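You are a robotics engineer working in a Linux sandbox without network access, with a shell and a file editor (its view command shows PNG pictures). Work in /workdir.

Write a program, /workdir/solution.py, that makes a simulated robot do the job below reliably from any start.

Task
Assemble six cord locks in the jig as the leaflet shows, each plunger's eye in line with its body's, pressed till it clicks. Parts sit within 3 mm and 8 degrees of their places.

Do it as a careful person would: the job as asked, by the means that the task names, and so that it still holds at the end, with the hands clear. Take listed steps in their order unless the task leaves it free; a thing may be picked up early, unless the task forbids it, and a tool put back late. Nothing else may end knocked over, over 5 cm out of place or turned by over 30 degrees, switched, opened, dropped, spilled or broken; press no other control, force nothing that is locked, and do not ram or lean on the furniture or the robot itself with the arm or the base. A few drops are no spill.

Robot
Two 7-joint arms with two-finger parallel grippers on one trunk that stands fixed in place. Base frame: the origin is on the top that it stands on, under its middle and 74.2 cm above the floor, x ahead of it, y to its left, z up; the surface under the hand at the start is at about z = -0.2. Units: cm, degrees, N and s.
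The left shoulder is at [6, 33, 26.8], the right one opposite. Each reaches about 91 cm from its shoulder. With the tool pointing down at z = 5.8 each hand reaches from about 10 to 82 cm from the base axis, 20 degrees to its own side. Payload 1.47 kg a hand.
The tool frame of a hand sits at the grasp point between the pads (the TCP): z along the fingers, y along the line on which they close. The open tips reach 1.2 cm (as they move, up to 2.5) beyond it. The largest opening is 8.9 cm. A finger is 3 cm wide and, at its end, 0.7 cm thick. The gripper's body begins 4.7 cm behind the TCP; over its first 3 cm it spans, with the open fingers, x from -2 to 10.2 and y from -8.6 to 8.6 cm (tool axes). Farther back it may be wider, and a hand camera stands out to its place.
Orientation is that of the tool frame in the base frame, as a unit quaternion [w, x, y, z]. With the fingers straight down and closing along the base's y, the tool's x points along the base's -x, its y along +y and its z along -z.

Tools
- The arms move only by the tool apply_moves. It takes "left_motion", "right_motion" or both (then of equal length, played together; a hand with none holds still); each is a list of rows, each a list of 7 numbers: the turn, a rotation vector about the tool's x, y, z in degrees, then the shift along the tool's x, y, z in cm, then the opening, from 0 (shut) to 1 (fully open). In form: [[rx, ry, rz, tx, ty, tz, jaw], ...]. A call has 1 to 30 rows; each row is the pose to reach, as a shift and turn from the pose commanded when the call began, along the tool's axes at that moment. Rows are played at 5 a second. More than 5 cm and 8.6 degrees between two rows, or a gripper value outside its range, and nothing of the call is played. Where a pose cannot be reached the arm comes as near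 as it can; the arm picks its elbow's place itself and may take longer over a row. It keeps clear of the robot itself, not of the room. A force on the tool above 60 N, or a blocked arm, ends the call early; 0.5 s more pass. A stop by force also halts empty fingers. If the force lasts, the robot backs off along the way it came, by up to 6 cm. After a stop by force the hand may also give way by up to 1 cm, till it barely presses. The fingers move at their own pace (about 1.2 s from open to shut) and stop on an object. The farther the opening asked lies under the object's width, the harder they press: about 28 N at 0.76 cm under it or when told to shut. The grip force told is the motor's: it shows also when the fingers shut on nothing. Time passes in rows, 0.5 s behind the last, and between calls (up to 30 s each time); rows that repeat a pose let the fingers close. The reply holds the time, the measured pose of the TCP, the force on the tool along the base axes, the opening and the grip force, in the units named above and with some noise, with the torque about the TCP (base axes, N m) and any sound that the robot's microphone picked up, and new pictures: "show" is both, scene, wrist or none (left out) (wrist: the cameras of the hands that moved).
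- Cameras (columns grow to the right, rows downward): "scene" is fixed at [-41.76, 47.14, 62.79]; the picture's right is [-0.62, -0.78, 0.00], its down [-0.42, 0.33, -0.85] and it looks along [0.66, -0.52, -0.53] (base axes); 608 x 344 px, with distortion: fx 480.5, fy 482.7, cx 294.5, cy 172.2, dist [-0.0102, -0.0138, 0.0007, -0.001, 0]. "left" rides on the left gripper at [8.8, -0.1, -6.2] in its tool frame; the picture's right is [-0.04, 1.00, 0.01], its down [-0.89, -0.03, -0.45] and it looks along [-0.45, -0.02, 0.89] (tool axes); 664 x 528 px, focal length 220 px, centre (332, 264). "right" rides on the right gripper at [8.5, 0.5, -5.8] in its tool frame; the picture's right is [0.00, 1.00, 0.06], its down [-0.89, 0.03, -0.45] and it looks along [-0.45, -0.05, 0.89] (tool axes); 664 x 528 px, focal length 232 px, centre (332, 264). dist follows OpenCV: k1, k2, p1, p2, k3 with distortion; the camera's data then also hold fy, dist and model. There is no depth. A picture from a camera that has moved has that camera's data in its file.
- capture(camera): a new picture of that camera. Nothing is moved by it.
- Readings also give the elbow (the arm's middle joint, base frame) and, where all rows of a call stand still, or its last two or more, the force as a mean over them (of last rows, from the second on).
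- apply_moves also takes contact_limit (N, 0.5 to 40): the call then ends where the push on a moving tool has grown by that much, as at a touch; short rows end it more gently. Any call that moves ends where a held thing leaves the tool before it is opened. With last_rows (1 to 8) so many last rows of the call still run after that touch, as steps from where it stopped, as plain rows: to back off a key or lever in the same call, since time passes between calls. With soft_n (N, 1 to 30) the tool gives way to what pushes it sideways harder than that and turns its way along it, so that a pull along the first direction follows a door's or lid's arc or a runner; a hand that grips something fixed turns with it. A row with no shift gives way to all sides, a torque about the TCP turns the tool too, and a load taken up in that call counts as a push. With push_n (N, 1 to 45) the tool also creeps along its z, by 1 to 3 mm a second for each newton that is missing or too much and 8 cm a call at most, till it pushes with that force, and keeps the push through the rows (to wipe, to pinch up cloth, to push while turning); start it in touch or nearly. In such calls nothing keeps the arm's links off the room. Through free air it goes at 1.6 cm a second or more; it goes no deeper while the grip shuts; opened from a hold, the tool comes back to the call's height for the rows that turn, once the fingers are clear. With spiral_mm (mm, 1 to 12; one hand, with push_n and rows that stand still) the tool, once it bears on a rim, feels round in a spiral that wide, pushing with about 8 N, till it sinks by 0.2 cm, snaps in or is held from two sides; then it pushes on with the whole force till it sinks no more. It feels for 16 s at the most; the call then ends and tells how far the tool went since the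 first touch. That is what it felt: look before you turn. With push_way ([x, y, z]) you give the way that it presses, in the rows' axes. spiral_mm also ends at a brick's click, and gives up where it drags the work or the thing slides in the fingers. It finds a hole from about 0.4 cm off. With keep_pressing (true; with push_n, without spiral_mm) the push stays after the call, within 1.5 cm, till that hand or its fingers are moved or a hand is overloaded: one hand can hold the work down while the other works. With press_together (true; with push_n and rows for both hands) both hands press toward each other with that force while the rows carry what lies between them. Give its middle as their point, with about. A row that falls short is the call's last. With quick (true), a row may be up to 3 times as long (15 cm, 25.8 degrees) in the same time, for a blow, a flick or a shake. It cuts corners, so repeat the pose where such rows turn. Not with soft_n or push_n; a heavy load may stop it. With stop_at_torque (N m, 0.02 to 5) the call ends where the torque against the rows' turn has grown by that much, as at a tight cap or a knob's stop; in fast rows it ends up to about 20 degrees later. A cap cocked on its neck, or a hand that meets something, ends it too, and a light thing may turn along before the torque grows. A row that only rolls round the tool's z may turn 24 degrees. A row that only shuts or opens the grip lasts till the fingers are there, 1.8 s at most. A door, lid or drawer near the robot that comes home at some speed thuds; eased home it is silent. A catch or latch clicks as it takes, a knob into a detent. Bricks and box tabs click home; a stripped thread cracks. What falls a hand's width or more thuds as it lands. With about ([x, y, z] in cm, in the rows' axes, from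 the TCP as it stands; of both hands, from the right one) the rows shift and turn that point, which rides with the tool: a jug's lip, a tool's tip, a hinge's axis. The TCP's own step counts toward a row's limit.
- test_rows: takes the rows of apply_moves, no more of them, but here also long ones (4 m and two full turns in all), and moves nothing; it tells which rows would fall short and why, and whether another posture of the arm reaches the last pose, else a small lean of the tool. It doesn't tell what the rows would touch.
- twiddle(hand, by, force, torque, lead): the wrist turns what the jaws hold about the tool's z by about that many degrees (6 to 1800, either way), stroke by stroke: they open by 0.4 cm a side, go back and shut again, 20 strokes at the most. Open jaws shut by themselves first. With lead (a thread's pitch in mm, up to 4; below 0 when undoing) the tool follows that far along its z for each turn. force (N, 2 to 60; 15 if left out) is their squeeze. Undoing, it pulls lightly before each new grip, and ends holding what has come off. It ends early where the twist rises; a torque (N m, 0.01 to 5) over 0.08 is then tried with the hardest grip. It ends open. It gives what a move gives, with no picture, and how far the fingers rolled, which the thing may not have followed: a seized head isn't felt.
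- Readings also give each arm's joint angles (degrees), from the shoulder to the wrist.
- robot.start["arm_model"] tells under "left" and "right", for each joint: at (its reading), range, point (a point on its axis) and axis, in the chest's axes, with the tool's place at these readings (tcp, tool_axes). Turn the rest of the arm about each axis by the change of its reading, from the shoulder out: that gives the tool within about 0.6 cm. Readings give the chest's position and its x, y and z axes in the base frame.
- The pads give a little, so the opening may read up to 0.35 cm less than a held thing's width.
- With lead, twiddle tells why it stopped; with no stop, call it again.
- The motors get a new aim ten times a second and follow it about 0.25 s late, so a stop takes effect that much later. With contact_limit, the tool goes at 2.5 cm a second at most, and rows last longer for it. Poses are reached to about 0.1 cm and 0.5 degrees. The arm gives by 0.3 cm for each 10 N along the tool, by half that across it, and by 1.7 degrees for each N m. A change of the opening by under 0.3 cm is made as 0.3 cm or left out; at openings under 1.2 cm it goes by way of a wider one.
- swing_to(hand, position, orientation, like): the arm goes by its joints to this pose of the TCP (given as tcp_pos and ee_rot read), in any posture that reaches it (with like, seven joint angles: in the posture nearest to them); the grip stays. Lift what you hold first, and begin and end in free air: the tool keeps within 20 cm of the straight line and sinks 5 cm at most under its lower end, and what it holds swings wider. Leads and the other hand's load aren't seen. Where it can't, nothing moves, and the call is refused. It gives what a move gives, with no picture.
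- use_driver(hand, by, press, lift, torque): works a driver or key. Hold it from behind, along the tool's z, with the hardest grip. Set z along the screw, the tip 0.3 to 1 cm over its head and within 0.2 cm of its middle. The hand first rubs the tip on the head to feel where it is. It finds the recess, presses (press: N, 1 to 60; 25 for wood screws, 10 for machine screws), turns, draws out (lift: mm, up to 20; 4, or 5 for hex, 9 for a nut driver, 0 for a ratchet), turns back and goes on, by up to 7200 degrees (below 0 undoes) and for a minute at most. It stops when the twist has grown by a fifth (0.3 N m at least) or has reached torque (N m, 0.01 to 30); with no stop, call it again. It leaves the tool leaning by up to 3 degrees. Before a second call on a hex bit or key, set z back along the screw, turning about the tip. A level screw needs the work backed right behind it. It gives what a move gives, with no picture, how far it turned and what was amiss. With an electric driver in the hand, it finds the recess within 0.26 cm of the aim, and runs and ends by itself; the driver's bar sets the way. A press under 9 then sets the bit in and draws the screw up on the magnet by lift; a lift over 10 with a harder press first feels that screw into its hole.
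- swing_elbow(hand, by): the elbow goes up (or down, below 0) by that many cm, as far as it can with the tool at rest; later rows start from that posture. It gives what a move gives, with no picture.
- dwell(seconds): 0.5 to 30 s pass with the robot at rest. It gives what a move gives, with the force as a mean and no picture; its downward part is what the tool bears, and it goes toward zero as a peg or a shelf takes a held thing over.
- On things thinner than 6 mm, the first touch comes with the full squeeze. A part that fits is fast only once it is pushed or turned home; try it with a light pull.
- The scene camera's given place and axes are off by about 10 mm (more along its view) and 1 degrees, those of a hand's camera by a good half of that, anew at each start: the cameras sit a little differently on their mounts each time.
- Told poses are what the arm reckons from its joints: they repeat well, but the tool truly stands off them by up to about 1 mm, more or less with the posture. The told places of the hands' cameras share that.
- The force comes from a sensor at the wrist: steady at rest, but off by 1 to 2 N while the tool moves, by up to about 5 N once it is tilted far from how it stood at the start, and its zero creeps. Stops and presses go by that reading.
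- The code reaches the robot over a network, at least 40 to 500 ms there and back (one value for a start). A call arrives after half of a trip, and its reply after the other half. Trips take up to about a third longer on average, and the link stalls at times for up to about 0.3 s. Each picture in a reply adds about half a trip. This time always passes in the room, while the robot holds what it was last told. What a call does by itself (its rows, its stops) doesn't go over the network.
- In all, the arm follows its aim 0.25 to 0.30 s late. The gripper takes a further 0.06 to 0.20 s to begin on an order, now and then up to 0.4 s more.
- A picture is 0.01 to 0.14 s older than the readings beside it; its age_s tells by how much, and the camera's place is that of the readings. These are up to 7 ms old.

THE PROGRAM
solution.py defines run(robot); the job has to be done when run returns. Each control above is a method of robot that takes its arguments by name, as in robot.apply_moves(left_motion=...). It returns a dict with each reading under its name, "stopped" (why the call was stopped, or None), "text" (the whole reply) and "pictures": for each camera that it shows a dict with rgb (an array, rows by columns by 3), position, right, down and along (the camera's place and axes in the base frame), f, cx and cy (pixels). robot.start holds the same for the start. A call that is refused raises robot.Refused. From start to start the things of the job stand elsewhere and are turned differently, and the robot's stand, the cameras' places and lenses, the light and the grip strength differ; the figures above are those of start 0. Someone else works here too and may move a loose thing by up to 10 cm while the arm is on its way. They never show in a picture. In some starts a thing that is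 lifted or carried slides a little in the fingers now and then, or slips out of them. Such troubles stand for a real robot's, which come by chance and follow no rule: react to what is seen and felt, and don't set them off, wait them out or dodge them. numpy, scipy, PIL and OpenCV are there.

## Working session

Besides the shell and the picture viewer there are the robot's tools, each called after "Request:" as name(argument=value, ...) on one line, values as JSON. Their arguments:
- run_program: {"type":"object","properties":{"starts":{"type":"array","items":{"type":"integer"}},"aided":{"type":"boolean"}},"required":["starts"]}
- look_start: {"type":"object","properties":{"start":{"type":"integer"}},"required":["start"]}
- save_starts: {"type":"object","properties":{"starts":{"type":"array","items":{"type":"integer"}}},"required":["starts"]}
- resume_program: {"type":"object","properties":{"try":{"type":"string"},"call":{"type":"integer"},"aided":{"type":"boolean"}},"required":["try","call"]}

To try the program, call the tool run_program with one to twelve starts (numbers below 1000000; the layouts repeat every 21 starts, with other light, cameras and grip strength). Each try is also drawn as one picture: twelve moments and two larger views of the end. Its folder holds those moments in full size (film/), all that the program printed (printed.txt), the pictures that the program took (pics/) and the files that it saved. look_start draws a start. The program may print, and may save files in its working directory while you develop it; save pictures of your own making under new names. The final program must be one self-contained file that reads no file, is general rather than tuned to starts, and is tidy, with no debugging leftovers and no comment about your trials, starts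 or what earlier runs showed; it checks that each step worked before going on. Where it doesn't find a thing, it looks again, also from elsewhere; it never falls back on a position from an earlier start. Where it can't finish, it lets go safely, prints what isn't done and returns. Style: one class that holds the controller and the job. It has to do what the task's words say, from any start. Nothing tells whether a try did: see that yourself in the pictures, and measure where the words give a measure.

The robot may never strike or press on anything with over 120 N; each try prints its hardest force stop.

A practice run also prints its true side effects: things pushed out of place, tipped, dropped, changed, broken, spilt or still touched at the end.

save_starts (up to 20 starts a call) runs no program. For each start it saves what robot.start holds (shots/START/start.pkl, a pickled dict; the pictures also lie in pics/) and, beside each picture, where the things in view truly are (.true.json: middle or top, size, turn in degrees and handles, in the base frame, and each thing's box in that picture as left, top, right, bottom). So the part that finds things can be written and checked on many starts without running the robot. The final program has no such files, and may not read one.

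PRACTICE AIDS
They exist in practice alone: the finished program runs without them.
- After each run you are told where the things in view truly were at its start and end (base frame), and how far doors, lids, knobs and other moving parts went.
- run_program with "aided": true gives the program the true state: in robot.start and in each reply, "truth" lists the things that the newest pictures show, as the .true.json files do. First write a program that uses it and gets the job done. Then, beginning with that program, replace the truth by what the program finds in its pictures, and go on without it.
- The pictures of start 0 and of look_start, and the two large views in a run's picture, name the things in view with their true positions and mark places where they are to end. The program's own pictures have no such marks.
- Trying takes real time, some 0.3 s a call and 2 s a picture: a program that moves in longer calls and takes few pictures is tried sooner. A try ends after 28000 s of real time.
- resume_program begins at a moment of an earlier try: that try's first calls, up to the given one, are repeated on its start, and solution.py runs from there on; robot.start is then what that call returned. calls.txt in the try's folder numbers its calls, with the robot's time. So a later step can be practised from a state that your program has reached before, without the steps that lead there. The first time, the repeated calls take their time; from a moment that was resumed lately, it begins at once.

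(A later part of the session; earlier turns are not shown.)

View /workdir/runs/058_start91567/film.png

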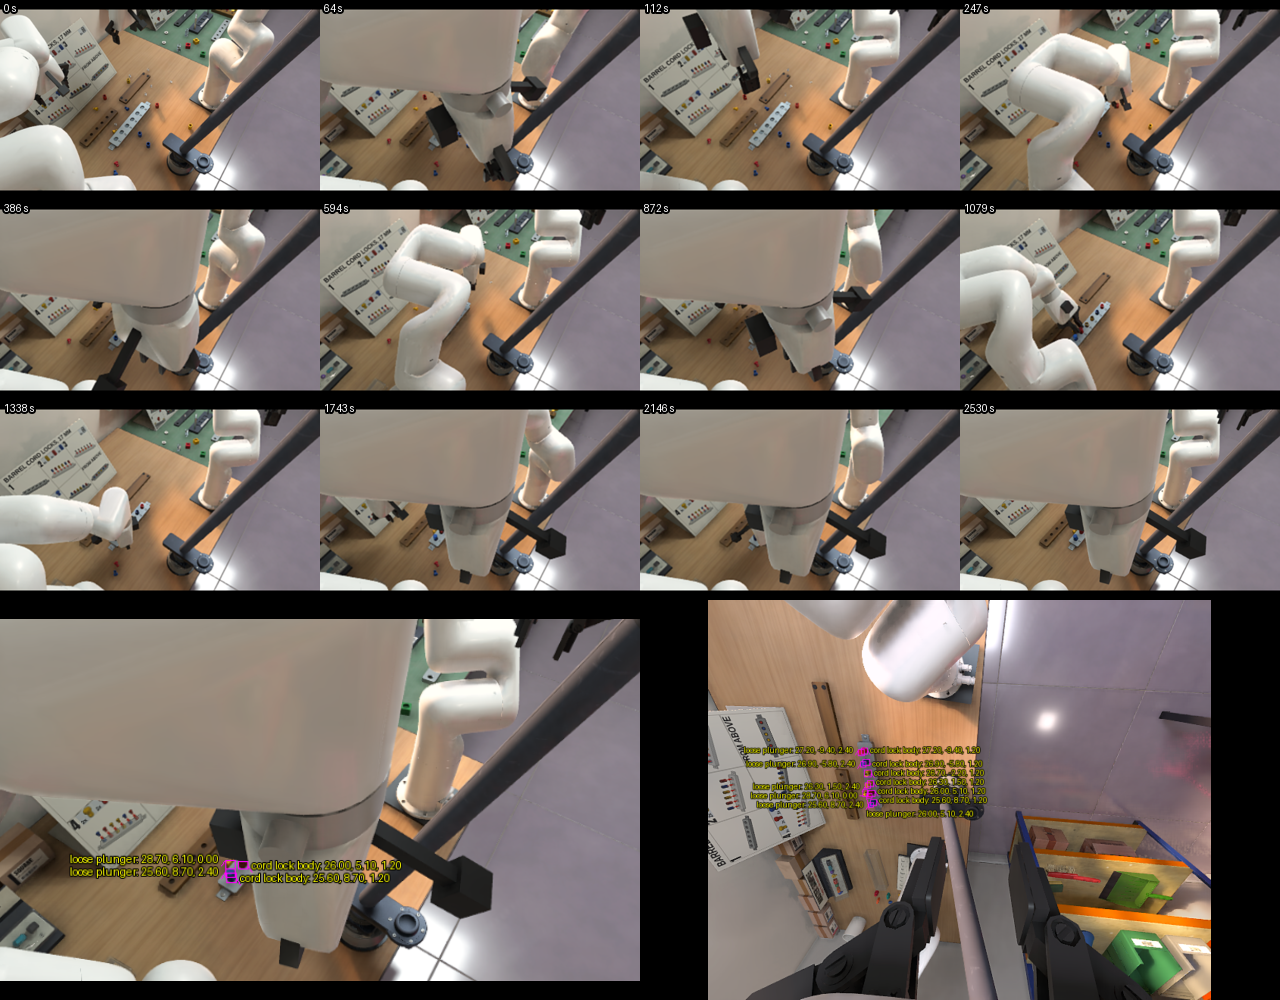

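```bash
cd /workdir && cat src/00_head.py src/07_shapes.py src/08_things.py src/10_init.py src/60_plan.py
```

```text
"""Assemble six barrel cord locks in their jig, as the leaflet shows.

Units are cm, degrees and N. A pose is a 4 x 4 matrix in the base frame.
"""
import heapq
import itertools
from types import SimpleNamespace as Record

import cv2
import numpy as np
from scipy import ndimage
from scipy.spatial.transform import Rotation

X, Y, Z = np.eye(3)
HANDS = ("left", "right")
POINTING_DOWN = np.diag([-1.0, 1.0, -1.0])

# How far the tool may stand off its aim, since the arm moves in small steps.
LEAST_STEP = np.array([0.07] * 3 + [0.4] * 3)

# How high the hand waits over a grip, and up to what cost a planned grip counts as easy.
HOVER, EASY = 3.5, 6.0

# The force that counts as a touch, and the forces with which a plunger is pressed in turn.
TOUCH, PRESSES = 5.5, (8, 16, 24, 31, 37, 42, 45, 45, 49, 53)

# Where a part is tried in turn when it meets a rim: shifts across and along the line on which
# the fingers close, and a turn about the vertical.
AIMS = [(0, 0, 0), (0.13, 0, 0), (-0.13, 0, 0), (0, 0.13, 0), (0, -0.13, 0), (0.27, 0, 0), (-0.27, 0, 0),
        (0, 0, 7), (0, 0, -7)]

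# The gripper: its widest gap, and how far the tips reach past the TCP at a gap.
WIDEST = 8.89
TIP_REACH = ([0.0, 1.0, 1.7, 3.0, 5.0, 7.0, 8.89], [2.45, 2.5, 2.52, 2.5, 2.28, 1.85, 1.2])

# Balls that cover the right arm, of which the left one is the mirror image: link, middle (from the
# shoulder, joints at zero), radius.
ARM_BALLS = np.array([
    [0, 0, 0, -25, 5], [0, 0, 0, -18, 5], [0, 0, 0, -12, 5], [0, 0, 0, -6, 5.3],
    [1, 0, 0, 0, 5.5], [2, 0, 7, 0, 5.2], [2, 0, 8, 6, 4], [2, 0, 5, 12, 5], [2, 0, 0, 16, 5],
    [3, 0, 0, 22, 5], [3, 5.3, 0, 29.3, 5.2], [4, 5.3, -6, 29.3, 5], [4, 1, -7, 36, 4],
    [4, -2.5, -3, 41, 4.7], [4, -2.5, 0, 45, 4.5], [5, -2.5, 0, 50, 4.2], [5, -2.5, -3.5, 54, 4],
    [5, -2.5, -7, 58, 3.3], [5, -2.5, -6, 63.5, 4.2], [6, -2.5, 0, 63.5, 4],
    [6, -10.1, 0, 61.5, 4], [6, -9.5, 0, 66, 4.3]])

# Balls that cover the gripper's body: middle in the tool frame, radius.
PALM_BALLS = np.array([
    [0, 0, -17.5, 4.2], [0, 1.8, -13, 3.8], [0, -1.8, -13, 3.8], [0, 2.4, -9.5, 3.2],
    [0, -2.4, -9.5, 3.2], [0, 3, -6.8, 2.5], [0, -3, -6.8, 2.5], [0, 0, -6.8, 2.5],
    [-4.3, 0, -9.7, 2.2], [-4.3, 0, -11.3, 2.2], [5.5, 0, -11, 1.3]])


def ring(radius, flat=np.inf, count=28):
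    """The outline of a circle, which may have two flats."""
    angles = (np.arange(count) + 0.5) * 2 * np.pi / count
    return np.c_[radius * np.cos(angles), np.clip(radius * np.sin(angles), -flat, flat)]


def polygon(corners, step):
    """The outline through the corners and their opposites, as points at most a step apart."""
    half = np.concatenate([np.linspace(p, q, int(np.linalg.norm(q - p) / step) + 1, endpoint=False)
                           for p, q in zip(corners, [*corners[1:], -corners[0]])])
    return np.r_[half, -half]


def plate(length, width, cut):
    """The outline of a rectangle with its corners cut."""
    a, b = length / 2, width / 2
    return polygon(np.array([(a, cut - b), (a, b - cut), (a - cut, b), (cut - a, b)]), 0.4)


def barrel(radius, flat):
    """The outline of a faceted barrel with two flats."""
    angles = np.arcsin(flat / radius) * np.linspace(-1, 1, 7)
    return polygon(radius * np.c_[np.cos(angles), np.sin(angles)], 0.16)


def level(outline, height):
    return np.c_[outline, np.full(len(outline), height)]


def eyes(radius, flat, size, height):
    """The two mouths of a hole that crosses a barrel along y."""
    x, z = ring(size, count=20).T
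    y = np.minimum(np.sqrt(radius ** 2 - x ** 2), flat)
    return [np.c_[x, side * y, z + height] for side in (1, -1)]


def make_shape(prisms, holes=()):
    """A thing made of convex prisms (outline, foot, top), with the rims of its holes."""
    shape = Record(hulls=[], faces=[], holes=list(holes))
    loops = list(holes)
    for outline, foot, top in prisms:
        sides = unit(np.roll(outline, -1, 0) - outline) @ [[0, -1], [1, 0]]
        shape.faces.append((np.r_[level(sides, 0), [Z, -Z]],
                            np.r_[np.sum(sides * outline, 1), top, -foot]))
        loops += [level(outline, foot), level(outline, top)]
        shape.hulls.append(np.concatenate(loops[-2:]))
    shape.points = np.concatenate([(loop + np.roll(loop, 1, 0)) / 2 for loop in loops])
    shape.tangents = np.concatenate([loop - np.roll(loop, 1, 0) for loop in loops])
    shape.half = np.ptp(shape.points, axis=0) / 2
    shape.middle = shape.points.min(0) + shape.half
    return shape


def visible_edges(shape, eye):
    """Points and tangents of the edges and flanks that are seen from a place in the shape's frame."""
    points, tangents = [shape.points], [shape.tangents]
    for hull in shape.hulls:
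        foot, top = np.split(hull, 2)
        bearing = angle_about(Z, -eye, foot - eye)
        if np.ptp(bearing) < 170:
            count = int((top[0, 2] - foot[0, 2]) / 0.14)
            for i in (bearing.argmin(), bearing.argmax()):
                points.append(np.linspace(foot[i], top[i], count + 2)[1:-1])
                tangents.append(np.tile(0.14 * Z, (count, 1)))
    points, tangents = np.concatenate(points), np.concatenate(tangents)
    seen = np.ones(len(points), bool)
    for normals, offsets in shape.faces:
        rates = (eye - points) @ normals.T + 1e-9
        shares = (offsets - 0.02 - points @ normals.T) / rates
        seen &= np.where(rates < 0, shares, 0).max(1).clip(0) > np.where(rates > 0, shares, 1).min(1)
    return points[seen], tangents[seen]


# The things at their nominal size. A part's frame has z up its axis from the end that goes in
# first, and y through its eye. The jig's frame lies on its top, x along the nests from 1 to 6.
PITCH, JIG_HEIGHT, NEST_DEPTH = 3.8, 1.5, 0.9
NESTS = np.outer((np.arange(6) - 2.5) * PITCH, X)
JIG = make_shape([(plate(23.9, 4.91, 0.36) - [0, 0.4], -JIG_HEIGHT, 0)],
                 [level(ring(0.995, 0.9, 24), 0) + nest for nest in NESTS])
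RACK = (20.7, 4.4, 1.43)
KINDS = ("body", "spring", "plunger")
SHAPES = {
    "body": make_shape([(barrel(0.845, 0.745), 0, 2.57)],
                       [level(ring(0.57), 2.57), *eyes(0.845, 0.745, 0.29, 1.86)]),
    "spring": make_shape([(ring(0.49), 0, 1.3)]),
    "plunger": make_shape([(ring(0.515), 0.03, 1.48), (barrel(0.845, 0.745), 1.48, 1.93)],
                          eyes(0.515, 0.515, 0.27, 0.69))}

# The part of the bench that belongs to the job, in the jig's frame: its middle and half its size.
BENCH_MIDDLE, BENCH_HALF = np.array([(4, 0, 0), (41.5, 29.5, 99)])

# Holes that stand out from the wall on both sides: middle, the way it faces, step to the wall.
MARKS = {"body": np.array([[(0, 0, 2.57), Z, 0.7 * X]]
                          + [[(0, side * 0.72, 1.86), side * Y, 0.47 * Z] for side in (1, -1)]
                          + [[(0, side * 0.66, 1.86), -side * Y, 0.42 * X] for side in (1, -1)]),
         "plunger": np.array([[(0, side * 0.47, 0.69), side * Y, 0.45 * Z] for side in (1, -1)])}

# The angles between its axis and the vertical at which each kind of part can rest.
TILTS = {"body": (0, 90), "spring": (0, 90), "plunger": (0, 81, 180)}

# Further such angles, for a part that is caught askew in the mouth of a nest.
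COCKED = {"body": (20, 40, 60), "spring": (), "plunger": (25, 50, 110, 135, 160)}

# Where each kind can be held across its axis: height, radius, and half the width over the flats.
# The first place of each leaves the part free to go into the jig.
HOLDS = {"body": [(2.05, 0.85, 0.75), (1.3, 0.85, 0.75), (0.55, 0.85, 0.75)],
         "spring": [(1.1, 0.49, 0.49), (0.65, 0.49, 0.49)],
         "plunger": [(1.74, 0.85, 0.75), (0.5, 0.52, 0.52)]}

# Heights above a nest's floor: of the rim that a part has to pass, and at which it may be let go.
RIMS = {"body": 0.9, "spring": 2.6, "plunger": 2.6}
SEATS = {"body": (0,), "spring": (2.05, 2.25), "plunger": (1.63,)}

# How far past that height each kind is aimed; a plunger must not click before it is in line.
PAST = {"body": 0.1, "spring": 0.0, "plunger": -0.2}

# How far above that height a fitted part counts as not home, and from what lean on as askew.
PROUD, ASKEW = 0.2, 7

# The force up to which each kind is pushed on its way in.
PUSHES = {"body": 2 * TOUCH, "spring": TOUCH, "plunger": TOUCH}

# Mixes of log red, green and blue in which each colour stands out from the wood.
TINTS = {"red": (1, -1, 0), "yellow": (0, 1, -1), "blue": (-1, 0, 1), "steel": (-0.5, -0.5, 1)}
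HUES = {"red": 355, "yellow": 45, "blue": 220}


def colour_name(rgb):
    hue = cv2.cvtColor(np.float32([[rgb]]), cv2.COLOR_RGB2HSV)[0, 0, 0]
    return min(HUES, key=lambda name: abs(wrap(hue - HUES[name])))


class CordLockJob:
    """The controller of both arms, their eyes, and the job itself."""

    def __init__(self, robot):
        self.robot = robot
        self.reply = robot.start
        self.arms = {hand: self.describe_arm(hand) for hand in HANDS}
        self.table = 0.0
        self.scale = 1.0
        self.jig = None
        self.leaflet = None
        self.racks = []
        self.fences = []
        self.parts = []
        self.nests = []
        self.setbacks = []
        self.clicks = 0
        self.last_seen = None
        self.tried = []
        self.vain_searches = 0
        self.extent = np.zeros(3)
        self.views = []
        self.matches = np.zeros((0, 6))
        self.trunk = [box(pose_of([0, 0, 2]), [5.55, 5.55, 6], 5.55),
                      box(pose_of([-1.3, 0, 9.2]), [10, 2.8, 1.4]),
                      box(pose_of([-11, 0, 47], turn(Y, -18)), [2.2, 2.2, 39], 2.2)]
        self.feet = [box(pose_of(arm.points[0] * [1, 1, 0] + middle), half, rounding)
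                     for arm in self.arms.values()
                     for middle, half, rounding in (([-0.55, 0, -2], [8.6, 6.55, 2], 0),
                                                    ([0, 0, 0], [6.3, 6.3, 2], 6.3),
                                                    ([0, 0, 16], [5, 5, 16], 5))]

    # --------------------------------------------------------- planning grips

    def crowding(self, arm, poses, gaps, solids):
        """The cost of tool poses for how near the hand comes to things; infinite where it would touch."""
        tips = placed(poses, np.concatenate([self.finger_points(gap) for gap in gaps]))
        near = [solid for solid in solids[1:] if box_distance(poses[:, :3, 3], solid).min() < 5]
        fingers = np.minimum(clearance(tips, 0, near), 2 * (tips[..., 2].min(1) - self.table) - 0.1)
        palm = self.hand_gap(arm, poses, max(gaps), solids, fingers=False)
        cost = 12 * np.maximum(0, 0.45 - fingers) ** 2 + 1.5 * np.maximum(0, 1.5 - palm) ** 2
        return np.where((fingers > 0.02) & (palm > 0.3), cost, np.inf)

    def obstacles(self, *passable):
        return (self.furniture() + self.fences + self.trunk + self.feet
                + [self.part_box(part) for part in self.parts if not any(part is p for p in passable)])

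    def pinches(self, part):
        """Where the fingers can close on a part: point, direction, width, and if it can go in so."""
        _, flat_way, axis = part.pose[:3, :3].T
        lying = abs(axis[2]) < 0.7
        ways = np.outer((1, -1), unit(np.cross(Z, axis))) if lying else turn(axis, np.arange(0, 360, 15)) @ flat_way
        for (i, (height, radius, flat)), way in itertools.product(enumerate(HOLDS[part.kind]), ways):
            square, point = abs(way @ flat_way), part.pose[:3, 3] + height * self.scale * axis
            width = 2 * self.scale * (flat if square > 0.99 else radius)
            if lying:
                for skew in (0, 14, -14):
                    yield point, turn(Z, skew) @ way, width, i == 0 and not skew
            elif (radius == flat or not 0.8 < square < 0.99) and (i == 0 or axis[2] < 0):
                yield point, way, width, i == 0
        if abs(axis[2]) < 0.3:
            outline = placed(part.pose, SHAPES[part.kind].points * self.scale)
            for way in np.cross(Z, ways):
                yield self.middle(part), way, 2 * SHAPES[part.kind].half[2] * self.scale, False
                for diagonal in turn(Z, np.array([-35, 35])) @ way:
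                    corners = outline[np.argsort(outline @ diagonal)[[0, -1]]]
                    yield corners.mean(0), diagonal, np.ptp(corners @ diagonal), False

    def placing_costs(self, arm, poses, width, solids):
        return ((180 - tilt(poses)) / 40) ** 2 + self.crowding(arm, poses, (width, width + 0.6), solids)

    def grips(self, part, to_fit, goals, costs):
        """The grips on a resting part for which there is room, with the least cost of using each."""
        leans, asides, depths = np.transpose(list(itertools.product(
            np.arange(-60, 61, 7.5 if 45 < tilt(part.pose) < 135 else 15), (-1, -0.5, 0, 0.5, 1), (0.42, 0.28))))
        solids, outline = self.obstacles(part), placed(part.pose, SHAPES[part.kind].points * self.scale)
        order, options = np.argsort(costs), []
        unlike = order[np.unique(np.round(goals[order, 2], 2), axis=0, return_index=True)[1]]
        for (point, way, width, fits), arm in itertools.product(self.pinches(part), self.arms.values()):
            down = unit(way * way[2] - Z)
            shifts = np.c_[asides * (1.5 - depths), 0 * depths, depths - self.tip_reach(width)]
            poses = pose_of(point, np.c_[np.cross(way, down), way, down] @ turn(Y, leans)) @ pose_of(shifts)
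            x, y, z = placed(np.linalg.inv(poses), outline).T
            jammed = np.any((abs(x) < 1.6) & (z < self.tip_reach(width) + 0.1) & (abs(y) > width / 2 + 0.2), 0)
            if jammed.all() or to_fit and not fits:
                continue
            holds = np.linalg.inv(part.pose) @ poses
            wide, narrow = (self.crowding(arm, poses, (width, width + play), solids) for play in (0.9, 0.5))
            taking = (np.minimum(wide, narrow + 0.5) + (leans / 40) ** 2 + 0.4 * asides ** 2 + 10 * (0.42 - depths)
                      + 8 * max(0, width / self.scale - 2 * SHAPES[part.kind].half[2])
                      + 0.7 * (abs(way @ part.pose[:3, 2]) > 0.1))
            placing = np.min([costs[i] + self.placing_costs(arm, goals[i] @ holds, width, solids[:1])
                              for i in unlike], axis=0)
            options += [Record(arm=arm, pose=poses[i], hold=holds[i], width=width, placing=placing[i],
                               opening=width + (0.9 if wide[i] < narrow[i] + 0.5 else 0.5), cost=taking[i] + placing[i])
                        for i in np.flatnonzero(~jammed & np.isfinite(taking + placing)
                                                & ((tilt(holds) > 127) | (not to_fit)))]
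        return options

    def plan(self, part, goals, costs, nest=None):
        """The easiest way to take a part and bring it to one of the goals, or None."""
        solids, best = self.obstacles(part, *(nest.parts if nest and part.kind == "plunger" else [])), None
        for grip in itertools.islice(self.easiest(self.grips(part, bool(nest), goals, costs), 3000), 150):
            if best and grip.cost + 1 > best.cost:
                break
            poses = goals @ grip.hold
            totals = grip.cost - grip.placing + costs + self.placing_costs(grip.arm, poses, grip.width, solids)
            options = [Record(arm=grip.arm, pose=pose, grip=grip, goal=goal, nest=nest, cost=total)
                       for pose, goal, total in zip(poses, goals, totals)
                       if total < (best.cost if best else np.inf) and abs(pose[2, 1]) < 0.2]
            found = next(self.easiest(options, 60), None)
            if found and (not best or found.cost < best.cost):
                best = found
        return best

    def bench_goals(self, part, leans):
        """Poses of a part, tipped by one of the leans, at a few places with much room; and their costs."""
        points = self.grid(raised(self.jig.pose, -JIG_HEIGHT * self.scale), (-24, 38), (-18, 18), 1.5).reshape(-1, 3)
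        room = np.minimum(clearance(points[:, None], 0, self.obstacles(part)[1:]),
                          clearance(points[:, None] + 10 * Z, 8, self.screens()))
        hinge = np.cross(part.pose[:3, 2], Z) if 45 < tilt(part.pose) < 135 else part.pose[:3, 0]
        goals, costs = [], []
        for rank in range(4):
            place = points[room.argmax()]
            for (i, lean), yaw in itertools.product(enumerate(leans), range(0, 360, 45)):
                goals.append(self.resting(part.kind, turn(Z, yaw) @ turn(hinge, lean) @ part.pose[:3, :3], place))
                costs.append(0.3 * (rank + i) if room.max() > 2.8 else np.inf)
            room[np.linalg.norm(points - place, axis=1) < 9] = 0
        return np.array(goals), np.array(costs)

    def plan_next_move(self, part, nest):
        """The easiest way to bring a part into a nest, or None.

        A part that stands on its head is first laid down, and a body that lies is first stood up.
        """
        now = tilt(part.pose)
        if now > 135:
            return self.plan(part, *self.bench_goals(part, (60, -60)))
        if now > 45 and part.kind == "body":
            return self.plan(part, *self.bench_goals(part, (now, now - 8, now - 16)))
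        yaws, seats = np.arange(0, 360, 30 if part.kind == "spring" else 180), SEATS[part.kind]
        goals = np.concatenate([spun(raised(self.nest_pose(nest), seat * self.scale), yaws) for seat in seats])
        costs = np.repeat(2.0 * np.arange(len(seats)), len(yaws))
        plan = self.plan(part, goals, costs, nest)
        if not plan and part.kind == "spring" and now > 45:
            part.pose = part.pose @ pose_of(2 * SHAPES["spring"].middle * self.scale, turn(X, 180))
            plan = self.plan(part, goals, costs, nest)
        return plan

    def plan_setting_aside(self, part, nest):
        """The easiest way to move a part to a clear place; with a nest, so that the next move is easy."""
        (goals, costs), pose, plans = self.bench_goals(part, [0]), part.pose, []
        while len(plans) < 8:
            plan = self.plan(part, goals, costs)
            if not plan or not nest:
                return plans[0] if plans else plan
            part.pose = plan.goal
            onward, part.pose = self.plan_next_move(part, nest), pose
            plan.cost = onward.cost if onward else np.inf
            plans = sorted([*plans, plan], key=lambda known: known.cost)
            if plan.cost < EASY:
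                break
            costs[np.abs(goals - plan.goal).max((1, 2)) < 0.1] = np.inf
        return plans[0]

    def nest_pose(self, nest):
        """The pose of the foot of the body in a nest."""
        return self.jig.pose @ nest.seat
```

```bash
cd /workdir && cat src/70_handle.py src/80_job.py
```

```text
    # ---------------------------------------------------------- handling parts

    def take_hold(self, arm, part, pose, width, up=Z):
        """Go down round a part and close the fingers on it."""
        self.close_in(arm, pose_of(1.8 * up) @ pose)
        self.close_in(arm, pose, 0.2, contact_limit=TOUCH)
        if self.tool_pose(arm)[2, 3] > pose[2, 3] + 0.25:
            self.setbacks.append((arm, pose))
            raise RuntimeError("the fingers did not get down to the " + part.kind)
        if abs(self.set_gap(arm, width - 0.6) - width) > 0.3:
            raise RuntimeError("the fingers did not close on the " + part.kind)
        held = np.linalg.inv(self.tool_pose(arm)) @ part.pose
        middle = placed(held, SHAPES[part.kind].middle[None] * self.scale)[0]
        arm.load = Record(pose=pose_of(-middle[1] * Y) @ held, middle=middle, width=width, origin=pose)
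        self.forget(part)

    def lower(self, arm, pose, start, push=TOUCH):
        """Feel down to a pose from a height above it; tell how far short of it the tool ended."""
        self.close_in(arm, raised(pose, start), 0.4, contact_limit=TOUCH)
        if not self.reply["stopped"]:
            self.close_in(arm, pose, 0.1, contact_limit=push)
        return self.tool_pose(arm)[2, 3] - pose[2, 3]

    def release(self, arm, width):
        """Open the fingers a little wider than a part, and lift the hand clear."""
        self.set_gap(arm, width + 0.6)
        self.slide(arm, raised(arm.aim, HOVER + 1), 1)

    def let_go(self, arm):
        """Let go of the part in the hand; tell where it was left."""
        load, arm.load = arm.load, None
        left_at = self.tool_pose(arm) @ load.pose
        self.release(arm, load.width)
        return left_at

    def pick_up(self, part, grip, views):
        """Take a part from where it rests, after a last look at it."""
        arm = grip.arm
        arm.gap = grip.opening
        self.hover(arm, grip.pose)
        last, before = self.look(arm), part.pose
        quality = self.refit(part, [last])
        moved, part.pose = np.linalg.norm(part.pose[:3, 3] - before[:3, 3]), before
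        self.note('hover', part, last, quality=quality, moved=moved)
        if self.in_sight(last, self.middle(part)[None, None], self.screens() + self.part_boxes(but=part)):
            if quality < 0.25 or moved > 0.5:
                raise RuntimeError(f"the {part.kind} is not where it was")
            self.refit(part, [last, *views])
        self.take_hold(arm, part, part.pose @ grip.hold, grip.width)
        self.slide(arm, raised(arm.aim, HOVER), 1)

    def set_down(self, arm, goal):
        """Put the held part on the bench, feeling for it."""
        pose = goal @ np.linalg.inv(arm.load.pose)
        self.hover(arm, pose)
        self.lower(arm, raised(pose, -0.3), 0.8)
        return self.let_go(arm)

    def jig_seen_in(self, views, hidden=()):
        return self.fit(JIG, self.jig.pose, self.scale, views, (0.08, 0.08, 0.08, 0.1, 0.1, 0.1, 0),
                        (3, 2, 2), self.racks + self.part_boxes() + list(hidden))[0]

    def insert(self, part, plan, nest):
        """Bring the held part over its nest and feel it in, trying beside the aim where it meets the rim."""
        arm = plan.arm
        self.hover(arm, plan.goal @ np.linalg.inv(arm.load.pose))
        view = self.look(arm)
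        part.pose = self.tool_pose(arm) @ arm.load.pose
        self.note('over', part, view)
        goal = self.jig_seen_in([view], [self.part_box(part)]) @ np.linalg.inv(self.jig.pose) @ plan.goal
        depth = self.nest_pose(nest)[2, 3] + RIMS[part.kind] * self.scale - plan.goal[2, 3]
        past, along = PAST[part.kind], unit(np.cross(arm.aim[:3, 1], Z))
        for x, y, yaw in AIMS:
            pose = (pose_of(x * along + y * arm.aim[:3, 1] - past * Z) @ spun(goal, yaw * (part.kind == "body"))
                    @ np.linalg.inv(arm.load.pose))
            short = self.lower(arm, pose, past + depth + 0.3, PUSHES[part.kind])
            self.note('lower', part, None, x=x, y=y, short=short - past, depth=depth, force=self.reply[arm.hand + '_ft_force'], stop=bool(self.reply['stopped']))
            if short < min(0.3, past + 0.45 * depth):
                return self.let_go(arm)
            self.slide(arm, raised(arm.aim, max(past + depth + 0.3 - short, 0.4)), 0.3)
        self.setbacks.append((arm, plan.pose))
        raise RuntimeError(f"the {part.kind} would not go in")

    def offset(self, part):
        """How a fitted part sits in its nest: its turn, its lean, how far it is aside and stands proud."""
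        off = np.linalg.inv(self.nest_pose(part.nest)) @ part.pose
        return Record(yaw=wrap(angle_about(Z, X, off[:3, 0]), 180), lean=tilt(off), aside=np.linalg.norm(off[:2, 3]),
                      proud=off[2, 3] - SEATS[part.kind][0] * self.scale)

    def askew_in(self, nest):
        """Poses in which a plunger may be caught askew in the mouth of a body."""
        mouth = raised(self.nest_pose(nest), RIMS["plunger"] * self.scale)
        return [spun(mouth @ pose_of(rotation=turn(turn(Z, way) @ X, lean)), yaw) @ pose_of(-depth * self.scale * Z)
                for lean, depth in ((8, 0.6), (20, 0.5), (35, 0.3))
                for way in range(0, 360, 45) for yaw in (0, 60, 120)]

    def locate_fitted(self, part, views, starts, solids, leeway=1):
        """The best fit of a part in its nest from several starts: its pose and how well it fits."""
        fits = [self.fit(SHAPES[part.kind], start, self.scale, views, (0.15, 0.15, 0.3, leeway, leeway, 10, 0),
                         (4, 3, 2, 2, 2), solids) for start in starts]
        pose, _, quality = max(fits, key=lambda fit: fit[2])
        return self.jig.pose @ np.linalg.inv(self.jig_seen_in(views)) @ pose, quality

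    def examine(self, part):
        """Note how a body sits in its nest, or a plunger and the body under it; False if it is not seen there."""
        views, nest, body = self.views_of(part), part.nest, part.nest.parts[0]
        solids = self.screens() + [self.part_box(known) for known in self.parts
                                   if known.nest is not nest and known.kind != "spring"]
        under = [] if part is body else [self.part_box(body)]
        starts = spun(raised(self.nest_pose(nest), SEATS[part.kind][0] * self.scale), np.arange(-90, 90, 15))
        part.pose, quality = self.locate_fitted(part, views, [part.pose, *starts], solids + under)
        if under:
            askew = self.locate_fitted(part, views, self.askew_in(nest), solids + under, 8)
            if askew[1] > quality + 0.08:
                part.pose, quality = askew
            over = [box(part.pose @ pose_of(height * self.scale * Z), np.multiply(half, self.scale))
                    for height, half in ((1.7, (0.85, 0.75, 0.23)), (1.2, (0.5, 0.5, 0.4)))]
            pose, sure = self.locate_fitted(body, views, [self.nest_pose(nest)], solids + over)
            body.pose = pose if sure > 0.4 else body.pose
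        off = self.offset(part)
        self.note('exam', part, views, quality=quality, body=self.offset(body).yaw, **vars(off))
        return quality > 0.35 and off.aside < 0.4 and off.lean < (40 if under else 10)

    def from_above(self, part, gaps, depth):
        """The easiest pose in which the fingers, along a fitted part, reach that far below its top."""
        frame = part.pose
        if self.offset(part).lean <= ASKEW:
            frame = pose_of(rotation=turn(Z, angle_about(Z, X, frame[:3, 0])))
        yaws = np.array([yaw for yaw in range(0, 360, 15) if not depth or abs(wrap(yaw, 180)) > 50])
        height = SHAPES[part.kind].half[2] * self.scale + self.tip_reach(gaps[0]) - depth
        poses = pose_of(self.middle(part) + height * frame[:3, 2], frame[:3, :3] @ turn(Z, yaws) @ POINTING_DOWN)
        options = [Record(arm=arm, pose=pose,
                          cost=cost + np.linalg.norm(pose - arm.aim, axis=0) @ [0.2, 0.2, 0, 0.02])
                   for arm in self.arms.values()
                   for pose, cost in zip(poses, self.crowding(arm, poses, gaps, self.obstacles(*part.nest.parts)))
                   if np.isfinite(cost)]
        option = next(self.easiest(options), None)
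        if not option:
            raise RuntimeError(f"no hand can get at nest {part.nest.number}")
        arm = option.arm
        arm.gap = gaps[-1]
        self.hover(arm, option.pose)
        return arm, self.jig_seen_in([self.look(arm)]) @ np.linalg.inv(self.jig.pose) @ option.pose

    def straighten(self, part, by):
        """Turn a fitted part about its axis; where it leans or stands proud, set it upright and push it down."""
        width, off = 2 * HOLDS[part.kind][0][1] * self.scale, self.offset(part)
        part.turns += 1
        arm, pose = self.from_above(part, (width, width + 0.7), 0.45)
        self.take_hold(arm, part, pose, width, -pose[:3, 2])
        arm.load = None
        self.parts.append(part)
        if off.proud > PROUD or off.lean > ASKEW:
            seated = spun(raised(self.nest_pose(part.nest), SEATS[part.kind][0] * self.scale), off.yaw + by)
            seated = spun(seated, 180 * (seated[:3, 0] @ part.pose[:3, 0] < 0))
            pose = raised(seated, -PAST[part.kind]) @ np.linalg.inv(part.pose) @ pose
            self.close_in(arm, raised(pose, off.proud + PAST[part.kind]), 0.3, contact_limit=2 * TOUCH)
            self.close_in(arm, pose, 0.1, contact_limit=PUSHES[part.kind])
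        else:
            self.close_in(arm, spun(pose, -by), contact_limit=2 * TOUCH)
        self.note('straightened', part, None, by=by, force=self.reply[arm.hand + '_ft_force'], stop=bool(self.reply['stopped']))
        self.release(arm, width)
        part.pose = spun(part.pose, by)

    def count_parts(self, nest):
        """How many of its parts a nest shows from above: a coloured rim, a pale coil in it, a head on it."""
        foot = self.nest_pose(nest)
        view = self.look_at(foot[:3, 3] + 2.3 * Z, 12)
        if not view:
            raise RuntimeError(f"no camera can look into nest {nest.number}")
        rings = [level(ring(radius), height) for radius, height in
                 ((0.66, 2.57), (0.12, 1.45), (0.36, 1.45), (0.42, 1.45), (0.48, 1.45))]
        points = placed(self.jig_seen_in([view]) @ nest.seat, np.array(rings) * self.scale)
        rim, middle, *coil = np.float32(self.pick_pixels(view.rgb, self.project(view, points)))
        tint, bright = np.log(np.median(rim, axis=0) + 10) @ TINTS[nest.colour], rim.max(1).mean() + 1
        head, coil = middle.max(1).mean() / bright, (np.min(coil, 2).max(0).mean() - middle.min(1).mean()) / bright
        self.note('bore', Record(kind='body', colour=nest.colour, pose=foot), view, tint=tint, head=head, coil=coil)
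        return 0 if tint < 0.4 else 3 if head > 0.8 else 2 if coil > 0.08 else 1

    def press(self, nest):
        """Push the plunger down with the shut fingertips, harder and harder, till it clicks."""
        arm, pose = self.from_above(nest.parts[-1], (0,), 0)
        clicks, motion, drifted = self.clicks, arm.hand + "_motion", np.zeros(3)
        self.lower(arm, raised(pose, -0.1), 0.5)
        for force in PRESSES:
            drift = (pose[:3, 3] - self.tool_pose(arm)[:3, 3]) @ pose[:3, :3] * [1, 1, 0]
            if force <= 45:
                self.reply = self.robot.apply_moves(**{motion: [[0, 0, 0, *drift, 0]] * 10}, push_n=force)
            else:
                self.reply = self.robot.apply_moves(**{motion: [[0, 0, 0, *(drift + 0.2 * Z), 0]] * 10})
            drifted += drift
            self.listen()
            self.note('press', nest.parts[-1], None, force=self.reply[arm.hand + '_ft_force'], at=self.tool_pose(arm)[:3, 3] - pose[:3, 3], heard=self.reply.get("heard"))
            if self.clicks > clicks or self.reply["stopped"]:
                break
        slack = -drifted - (0.034 * force + 0.15) * Z
        shifts = [*np.linspace(slack / 6, slack, 6), slack - Z] if not self.reply["stopped"] else [-Z]
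        self.reply = self.robot.apply_moves(**{motion: [[0, 0, 0, *shift, 0] for shift in shifts]})
        self.arrived(arm, [self.told_pose(arm)])
        self.slide(arm, raised(arm.aim, HOVER))

    # ----------------------------------------------------------------- the job

    def survey(self):
        """Find the jig, read the leaflet, and note where the racks and the parts are."""
        if not self.take_bearings():
            raise RuntimeError("the jig and its leaflet were not found")
        self.scan_bench()
        colours = self.read_leaflet()
        for x in (18, -10, 8, 26, 0):
            if not colours:
                self.keep(self.look_at(placed(self.leaflet.pose, np.array([[x, 6, 1]]))[0], 15))
                self.find_leaflet(self.calibrate())
                colours = self.read_leaflet()
        if not colours:
            raise RuntimeError("the leaflet could not be read")
        self.nests = [Record(number=i + 1, colour=colour, parts=[], checked=0, clicked=False,
                             seat=pose_of((NESTS[i] - NEST_DEPTH * Z) * self.scale))
                      for i, colour in enumerate(colours)]
        self.last_seen = self.jig.pose[:3, 3]
        self.find_racks()
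        for arm in self.arms.values():
            self.set_gap(arm, 2.6)
        self.take_stock(self.views, self.bench())
        if not self.all_known():
            self.search_bench()

    def distance(self, part, place):
        return np.linalg.norm((self.middle(part) - place)[:2])

    def choose(self, kind, nest):
        """The loose part to be moved next, and whether it is for the nest or only in its way."""
        loose = [part for part in self.parts if not part.nest]
        for part in loose:
            if (self.floor(self.middle(part)) > self.table + 1 and self.tries_at(self.middle(part)) < 4
                    and self.distance(part, self.nest_pose(nest)[:3, 3]) < 3.5):
                return part, False
        suited = [part for part in loose if part.kind == kind and part.colour in (nest.colour, "steel")]
        if not suited:
            raise RuntimeError(f"no {kind} was found for nest {nest.number}")

        def merit(part):
            room = clearance(self.middle(part)[None], 0, self.obstacles(part)[1:])
            return min(room, 2.5) - self.tries_at(self.middle(part)) - self.distance(part, self.last_seen) / 300

        return max(suited, key=merit), True

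    def inspect(self, part):
        """Have a close look at a loose part; return the part as it is now seen, and the pictures."""
        self.last_seen = self.middle(part)
        self.tried.append(self.last_seen)
        views = self.views_of(part)
        self.forget(part)
        spots = [spot.place for spot in self.find_spots(views, self.last_seen, (4, 4))
                 if spot.colour == part.colour and self.distance(part, spot.place) < 1
                 and (spot.wiry or part.kind != "spring")]
        seen = self.identify(part.colour, spots[0] if spots else self.last_seen - 0.5 * Z, views, part)
        self.note('inspect', seen, views, quality=seen.quality, spot=len(spots))
        if seen.kind != part.kind or seen.quality < (0.22 if spots else 0.4) or part.kind == "spring" and not spots:
            raise RuntimeError(f"the {part.kind} is not where it was")
        self.parts.append(seen)
        return seen, views

    def fit_part(self, kind, nest):
        """Put a part of a kind into a nest, or else move something so that the next go can."""
        part, wanted = self.choose(kind, nest)
        part, views = self.inspect(part)
        plan = self.plan_next_move(part, nest) if wanted else None
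        if not plan or plan.cost > EASY and tilt(part.pose) > 45:
            aside = self.plan_setting_aside(part, nest if wanted else None)
            if aside and (not plan or aside.cost < plan.cost - 1.5):
                plan = aside
        near = [other for other in self.parts
                if other is not part and not other.nest and self.distance(other, self.last_seen) < 4]
        if not plan and near:
            part, views = self.inspect(min(near, key=lambda other: self.tries_at(self.middle(other))
                                           + self.distance(other, self.last_seen)))
            plan = self.plan_setting_aside(part, None)
        if not plan:
            raise RuntimeError(f"there is no room to grip the {part.kind}")
        self.note('plan' if plan.nest else 'aside', part, None, plan=plan)
        self.pick_up(part, plan.grip, views)
        self.last_seen = plan.goal[:3, 3]
        if plan.nest:
            self.enter(nest, self.insert(part, plan, nest))
        else:
            part.pose = self.set_down(plan.arm, plan.goal)
            self.parts.append(part)
            self.tried = [place for place in self.tried if self.distance(part, place) > 1.5]

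    def enter(self, nest, pose=None):
        """Note that the next part is in a nest."""
        kind = KINDS[len(nest.parts)]
        if pose is None or kind == "spring":
            pose = raised(self.nest_pose(nest), (0.2 if kind == "spring" else SEATS[kind][0]) * self.scale)
        nest.parts.append(Record(kind=kind, colour="steel" if kind == "spring" else nest.colour,
                                 pose=pose, nest=nest, turns=0))
        self.parts.append(nest.parts[-1])

    def strike_off(self, nest, count):
        """Note that a nest holds no more than so many parts."""
        for part in nest.parts[count:]:
            self.forget(part)
        nest.parts, nest.checked = nest.parts[:count], min(nest.checked, count)

    def check(self, nest):
        """See that the next part in a nest sits as it should, and put it straight if it does not."""
        part, body = nest.parts[nest.checked], nest.parts[0]
        seen = self.count_parts(nest) > 1 if part.kind == "spring" else self.examine(part)
        if not seen:
            self.strike_off(nest, nest.checked)
            raise RuntimeError(f"the {part.kind} is not seen in nest {nest.number}")
        if part.kind != "spring" and not nest.clicked:
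            off = self.offset(part)
            by = (0 if part is body else np.clip(self.offset(body).yaw / 2, -2.5, 2.5)) - off.yaw
            amiss = abs(by) > 2.5 + 0.5 * part.turns or off.proud > PROUD
            unfit_to_press = part is not body and (abs(by) > 4.5 or off.lean > ASKEW)
            if amiss and part.turns < 4 or unfit_to_press:
                return self.straighten(part, by)
        if part is body:
            mouth = placed(np.linalg.inv(self.jig.pose) @ part.pose, 2.3 * Z[None])[0]
            nest.seat[:2, 3] = mouth[:2]
        nest.checked += 1

    def go_on_with(self, nest):
        """Do the next thing that a nest needs."""
        clicks = self.clicks
        try:
            if nest.checked < len(nest.parts):
                self.check(nest)
            elif len(nest.parts) < len(KINDS):
                self.fit_part(KINDS[len(nest.parts)], nest)
            else:
                nest.checked -= 1
                self.press(nest)
        finally:
            nest.clicked |= self.clicks > clicks and len(nest.parts) == len(KINDS)

    def make_safe(self):
        """Put back what a hand holds, and lift the hands clear."""
        for arm in self.arms.values():
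            if arm.aim[2, 3] < self.table + 9:
                if not arm.load:
                    self.set_gap(arm, max(arm.gap, self.reply[arm.hand + "_finger_gap"] + 0.5))
                self.slide(arm, raised(arm.aim, HOVER), 1)
            if arm.load:
                self.last_seen = self.set_down(arm, arm.load.origin @ arm.load.pose)[:3, 3]

    def recover(self, nest, everywhere):
        """After a mishap, see what the nest holds and where the loose parts are."""
        self.make_safe()
        if nest.parts and not nest.clicked:
            count = self.count_parts(nest)
            self.strike_off(nest, count)
            if count == len(nest.parts) + 1:
                self.enter(nest)
        self.search_near(self.last_seen)
        if everywhere or not self.all_known():
            self.search_bench()

    def attempt(self, step, *details):
        """Do a step, and tell whether it went without a mishap."""
        try:
            step(*details)
            return True
        except (RuntimeError, ValueError, cv2.error, self.robot.Refused) as mishap:
            print("Mishap:", mishap)
            self.note('mishap', mishap)
            return False

    def build_up(self, nest, count):
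        """Work at a nest till it holds so many parts, all checked and the last one clicked, or give up."""
        mishaps, well = 0, True
        for _ in range(24):
            if nest.checked >= count and (count < len(KINDS) or nest.clicked) or mishaps > 7:
                return
            if well and not any(arm.load for arm in self.arms.values()):
                well = self.attempt(self.go_on_with, nest)
            else:
                well = self.attempt(self.recover, nest, mishaps in (3, 6))
            mishaps += not well

    def note(self, *a, **k):
        pass

    def report(self):
        for nest in self.nests:
            if len(nest.parts) < len(KINDS):
                print(f"Not done: nest {nest.number} has no {KINDS[len(nest.parts)]}.")
            elif not nest.clicked:
                print(f"Not done: the plunger in nest {nest.number} has not clicked.")
            elif nest.checked < len(KINDS) or np.ptp([0] + [self.offset(part).yaw for part in nest.parts[::2]]) > 8:
                print(f"Not done: the eyes in nest {nest.number} are not seen to be in line.")
            else:
                print(f"Done: the {nest.colour} cord lock in nest {nest.number}.")

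    def assemble(self):
        if self.attempt(self.survey):
            for count, _, nest in itertools.product((1, 2, 3), range(2), self.nests):
                self.build_up(nest, count)
        else:
            print("Not done: no cord lock has been assembled.")
        self.attempt(self.make_safe)
        for arm in self.arms.values():
            self.attempt(self.park, arm)
        self.report()


def run(robot):
    CordLockJob(robot).assemble()
```

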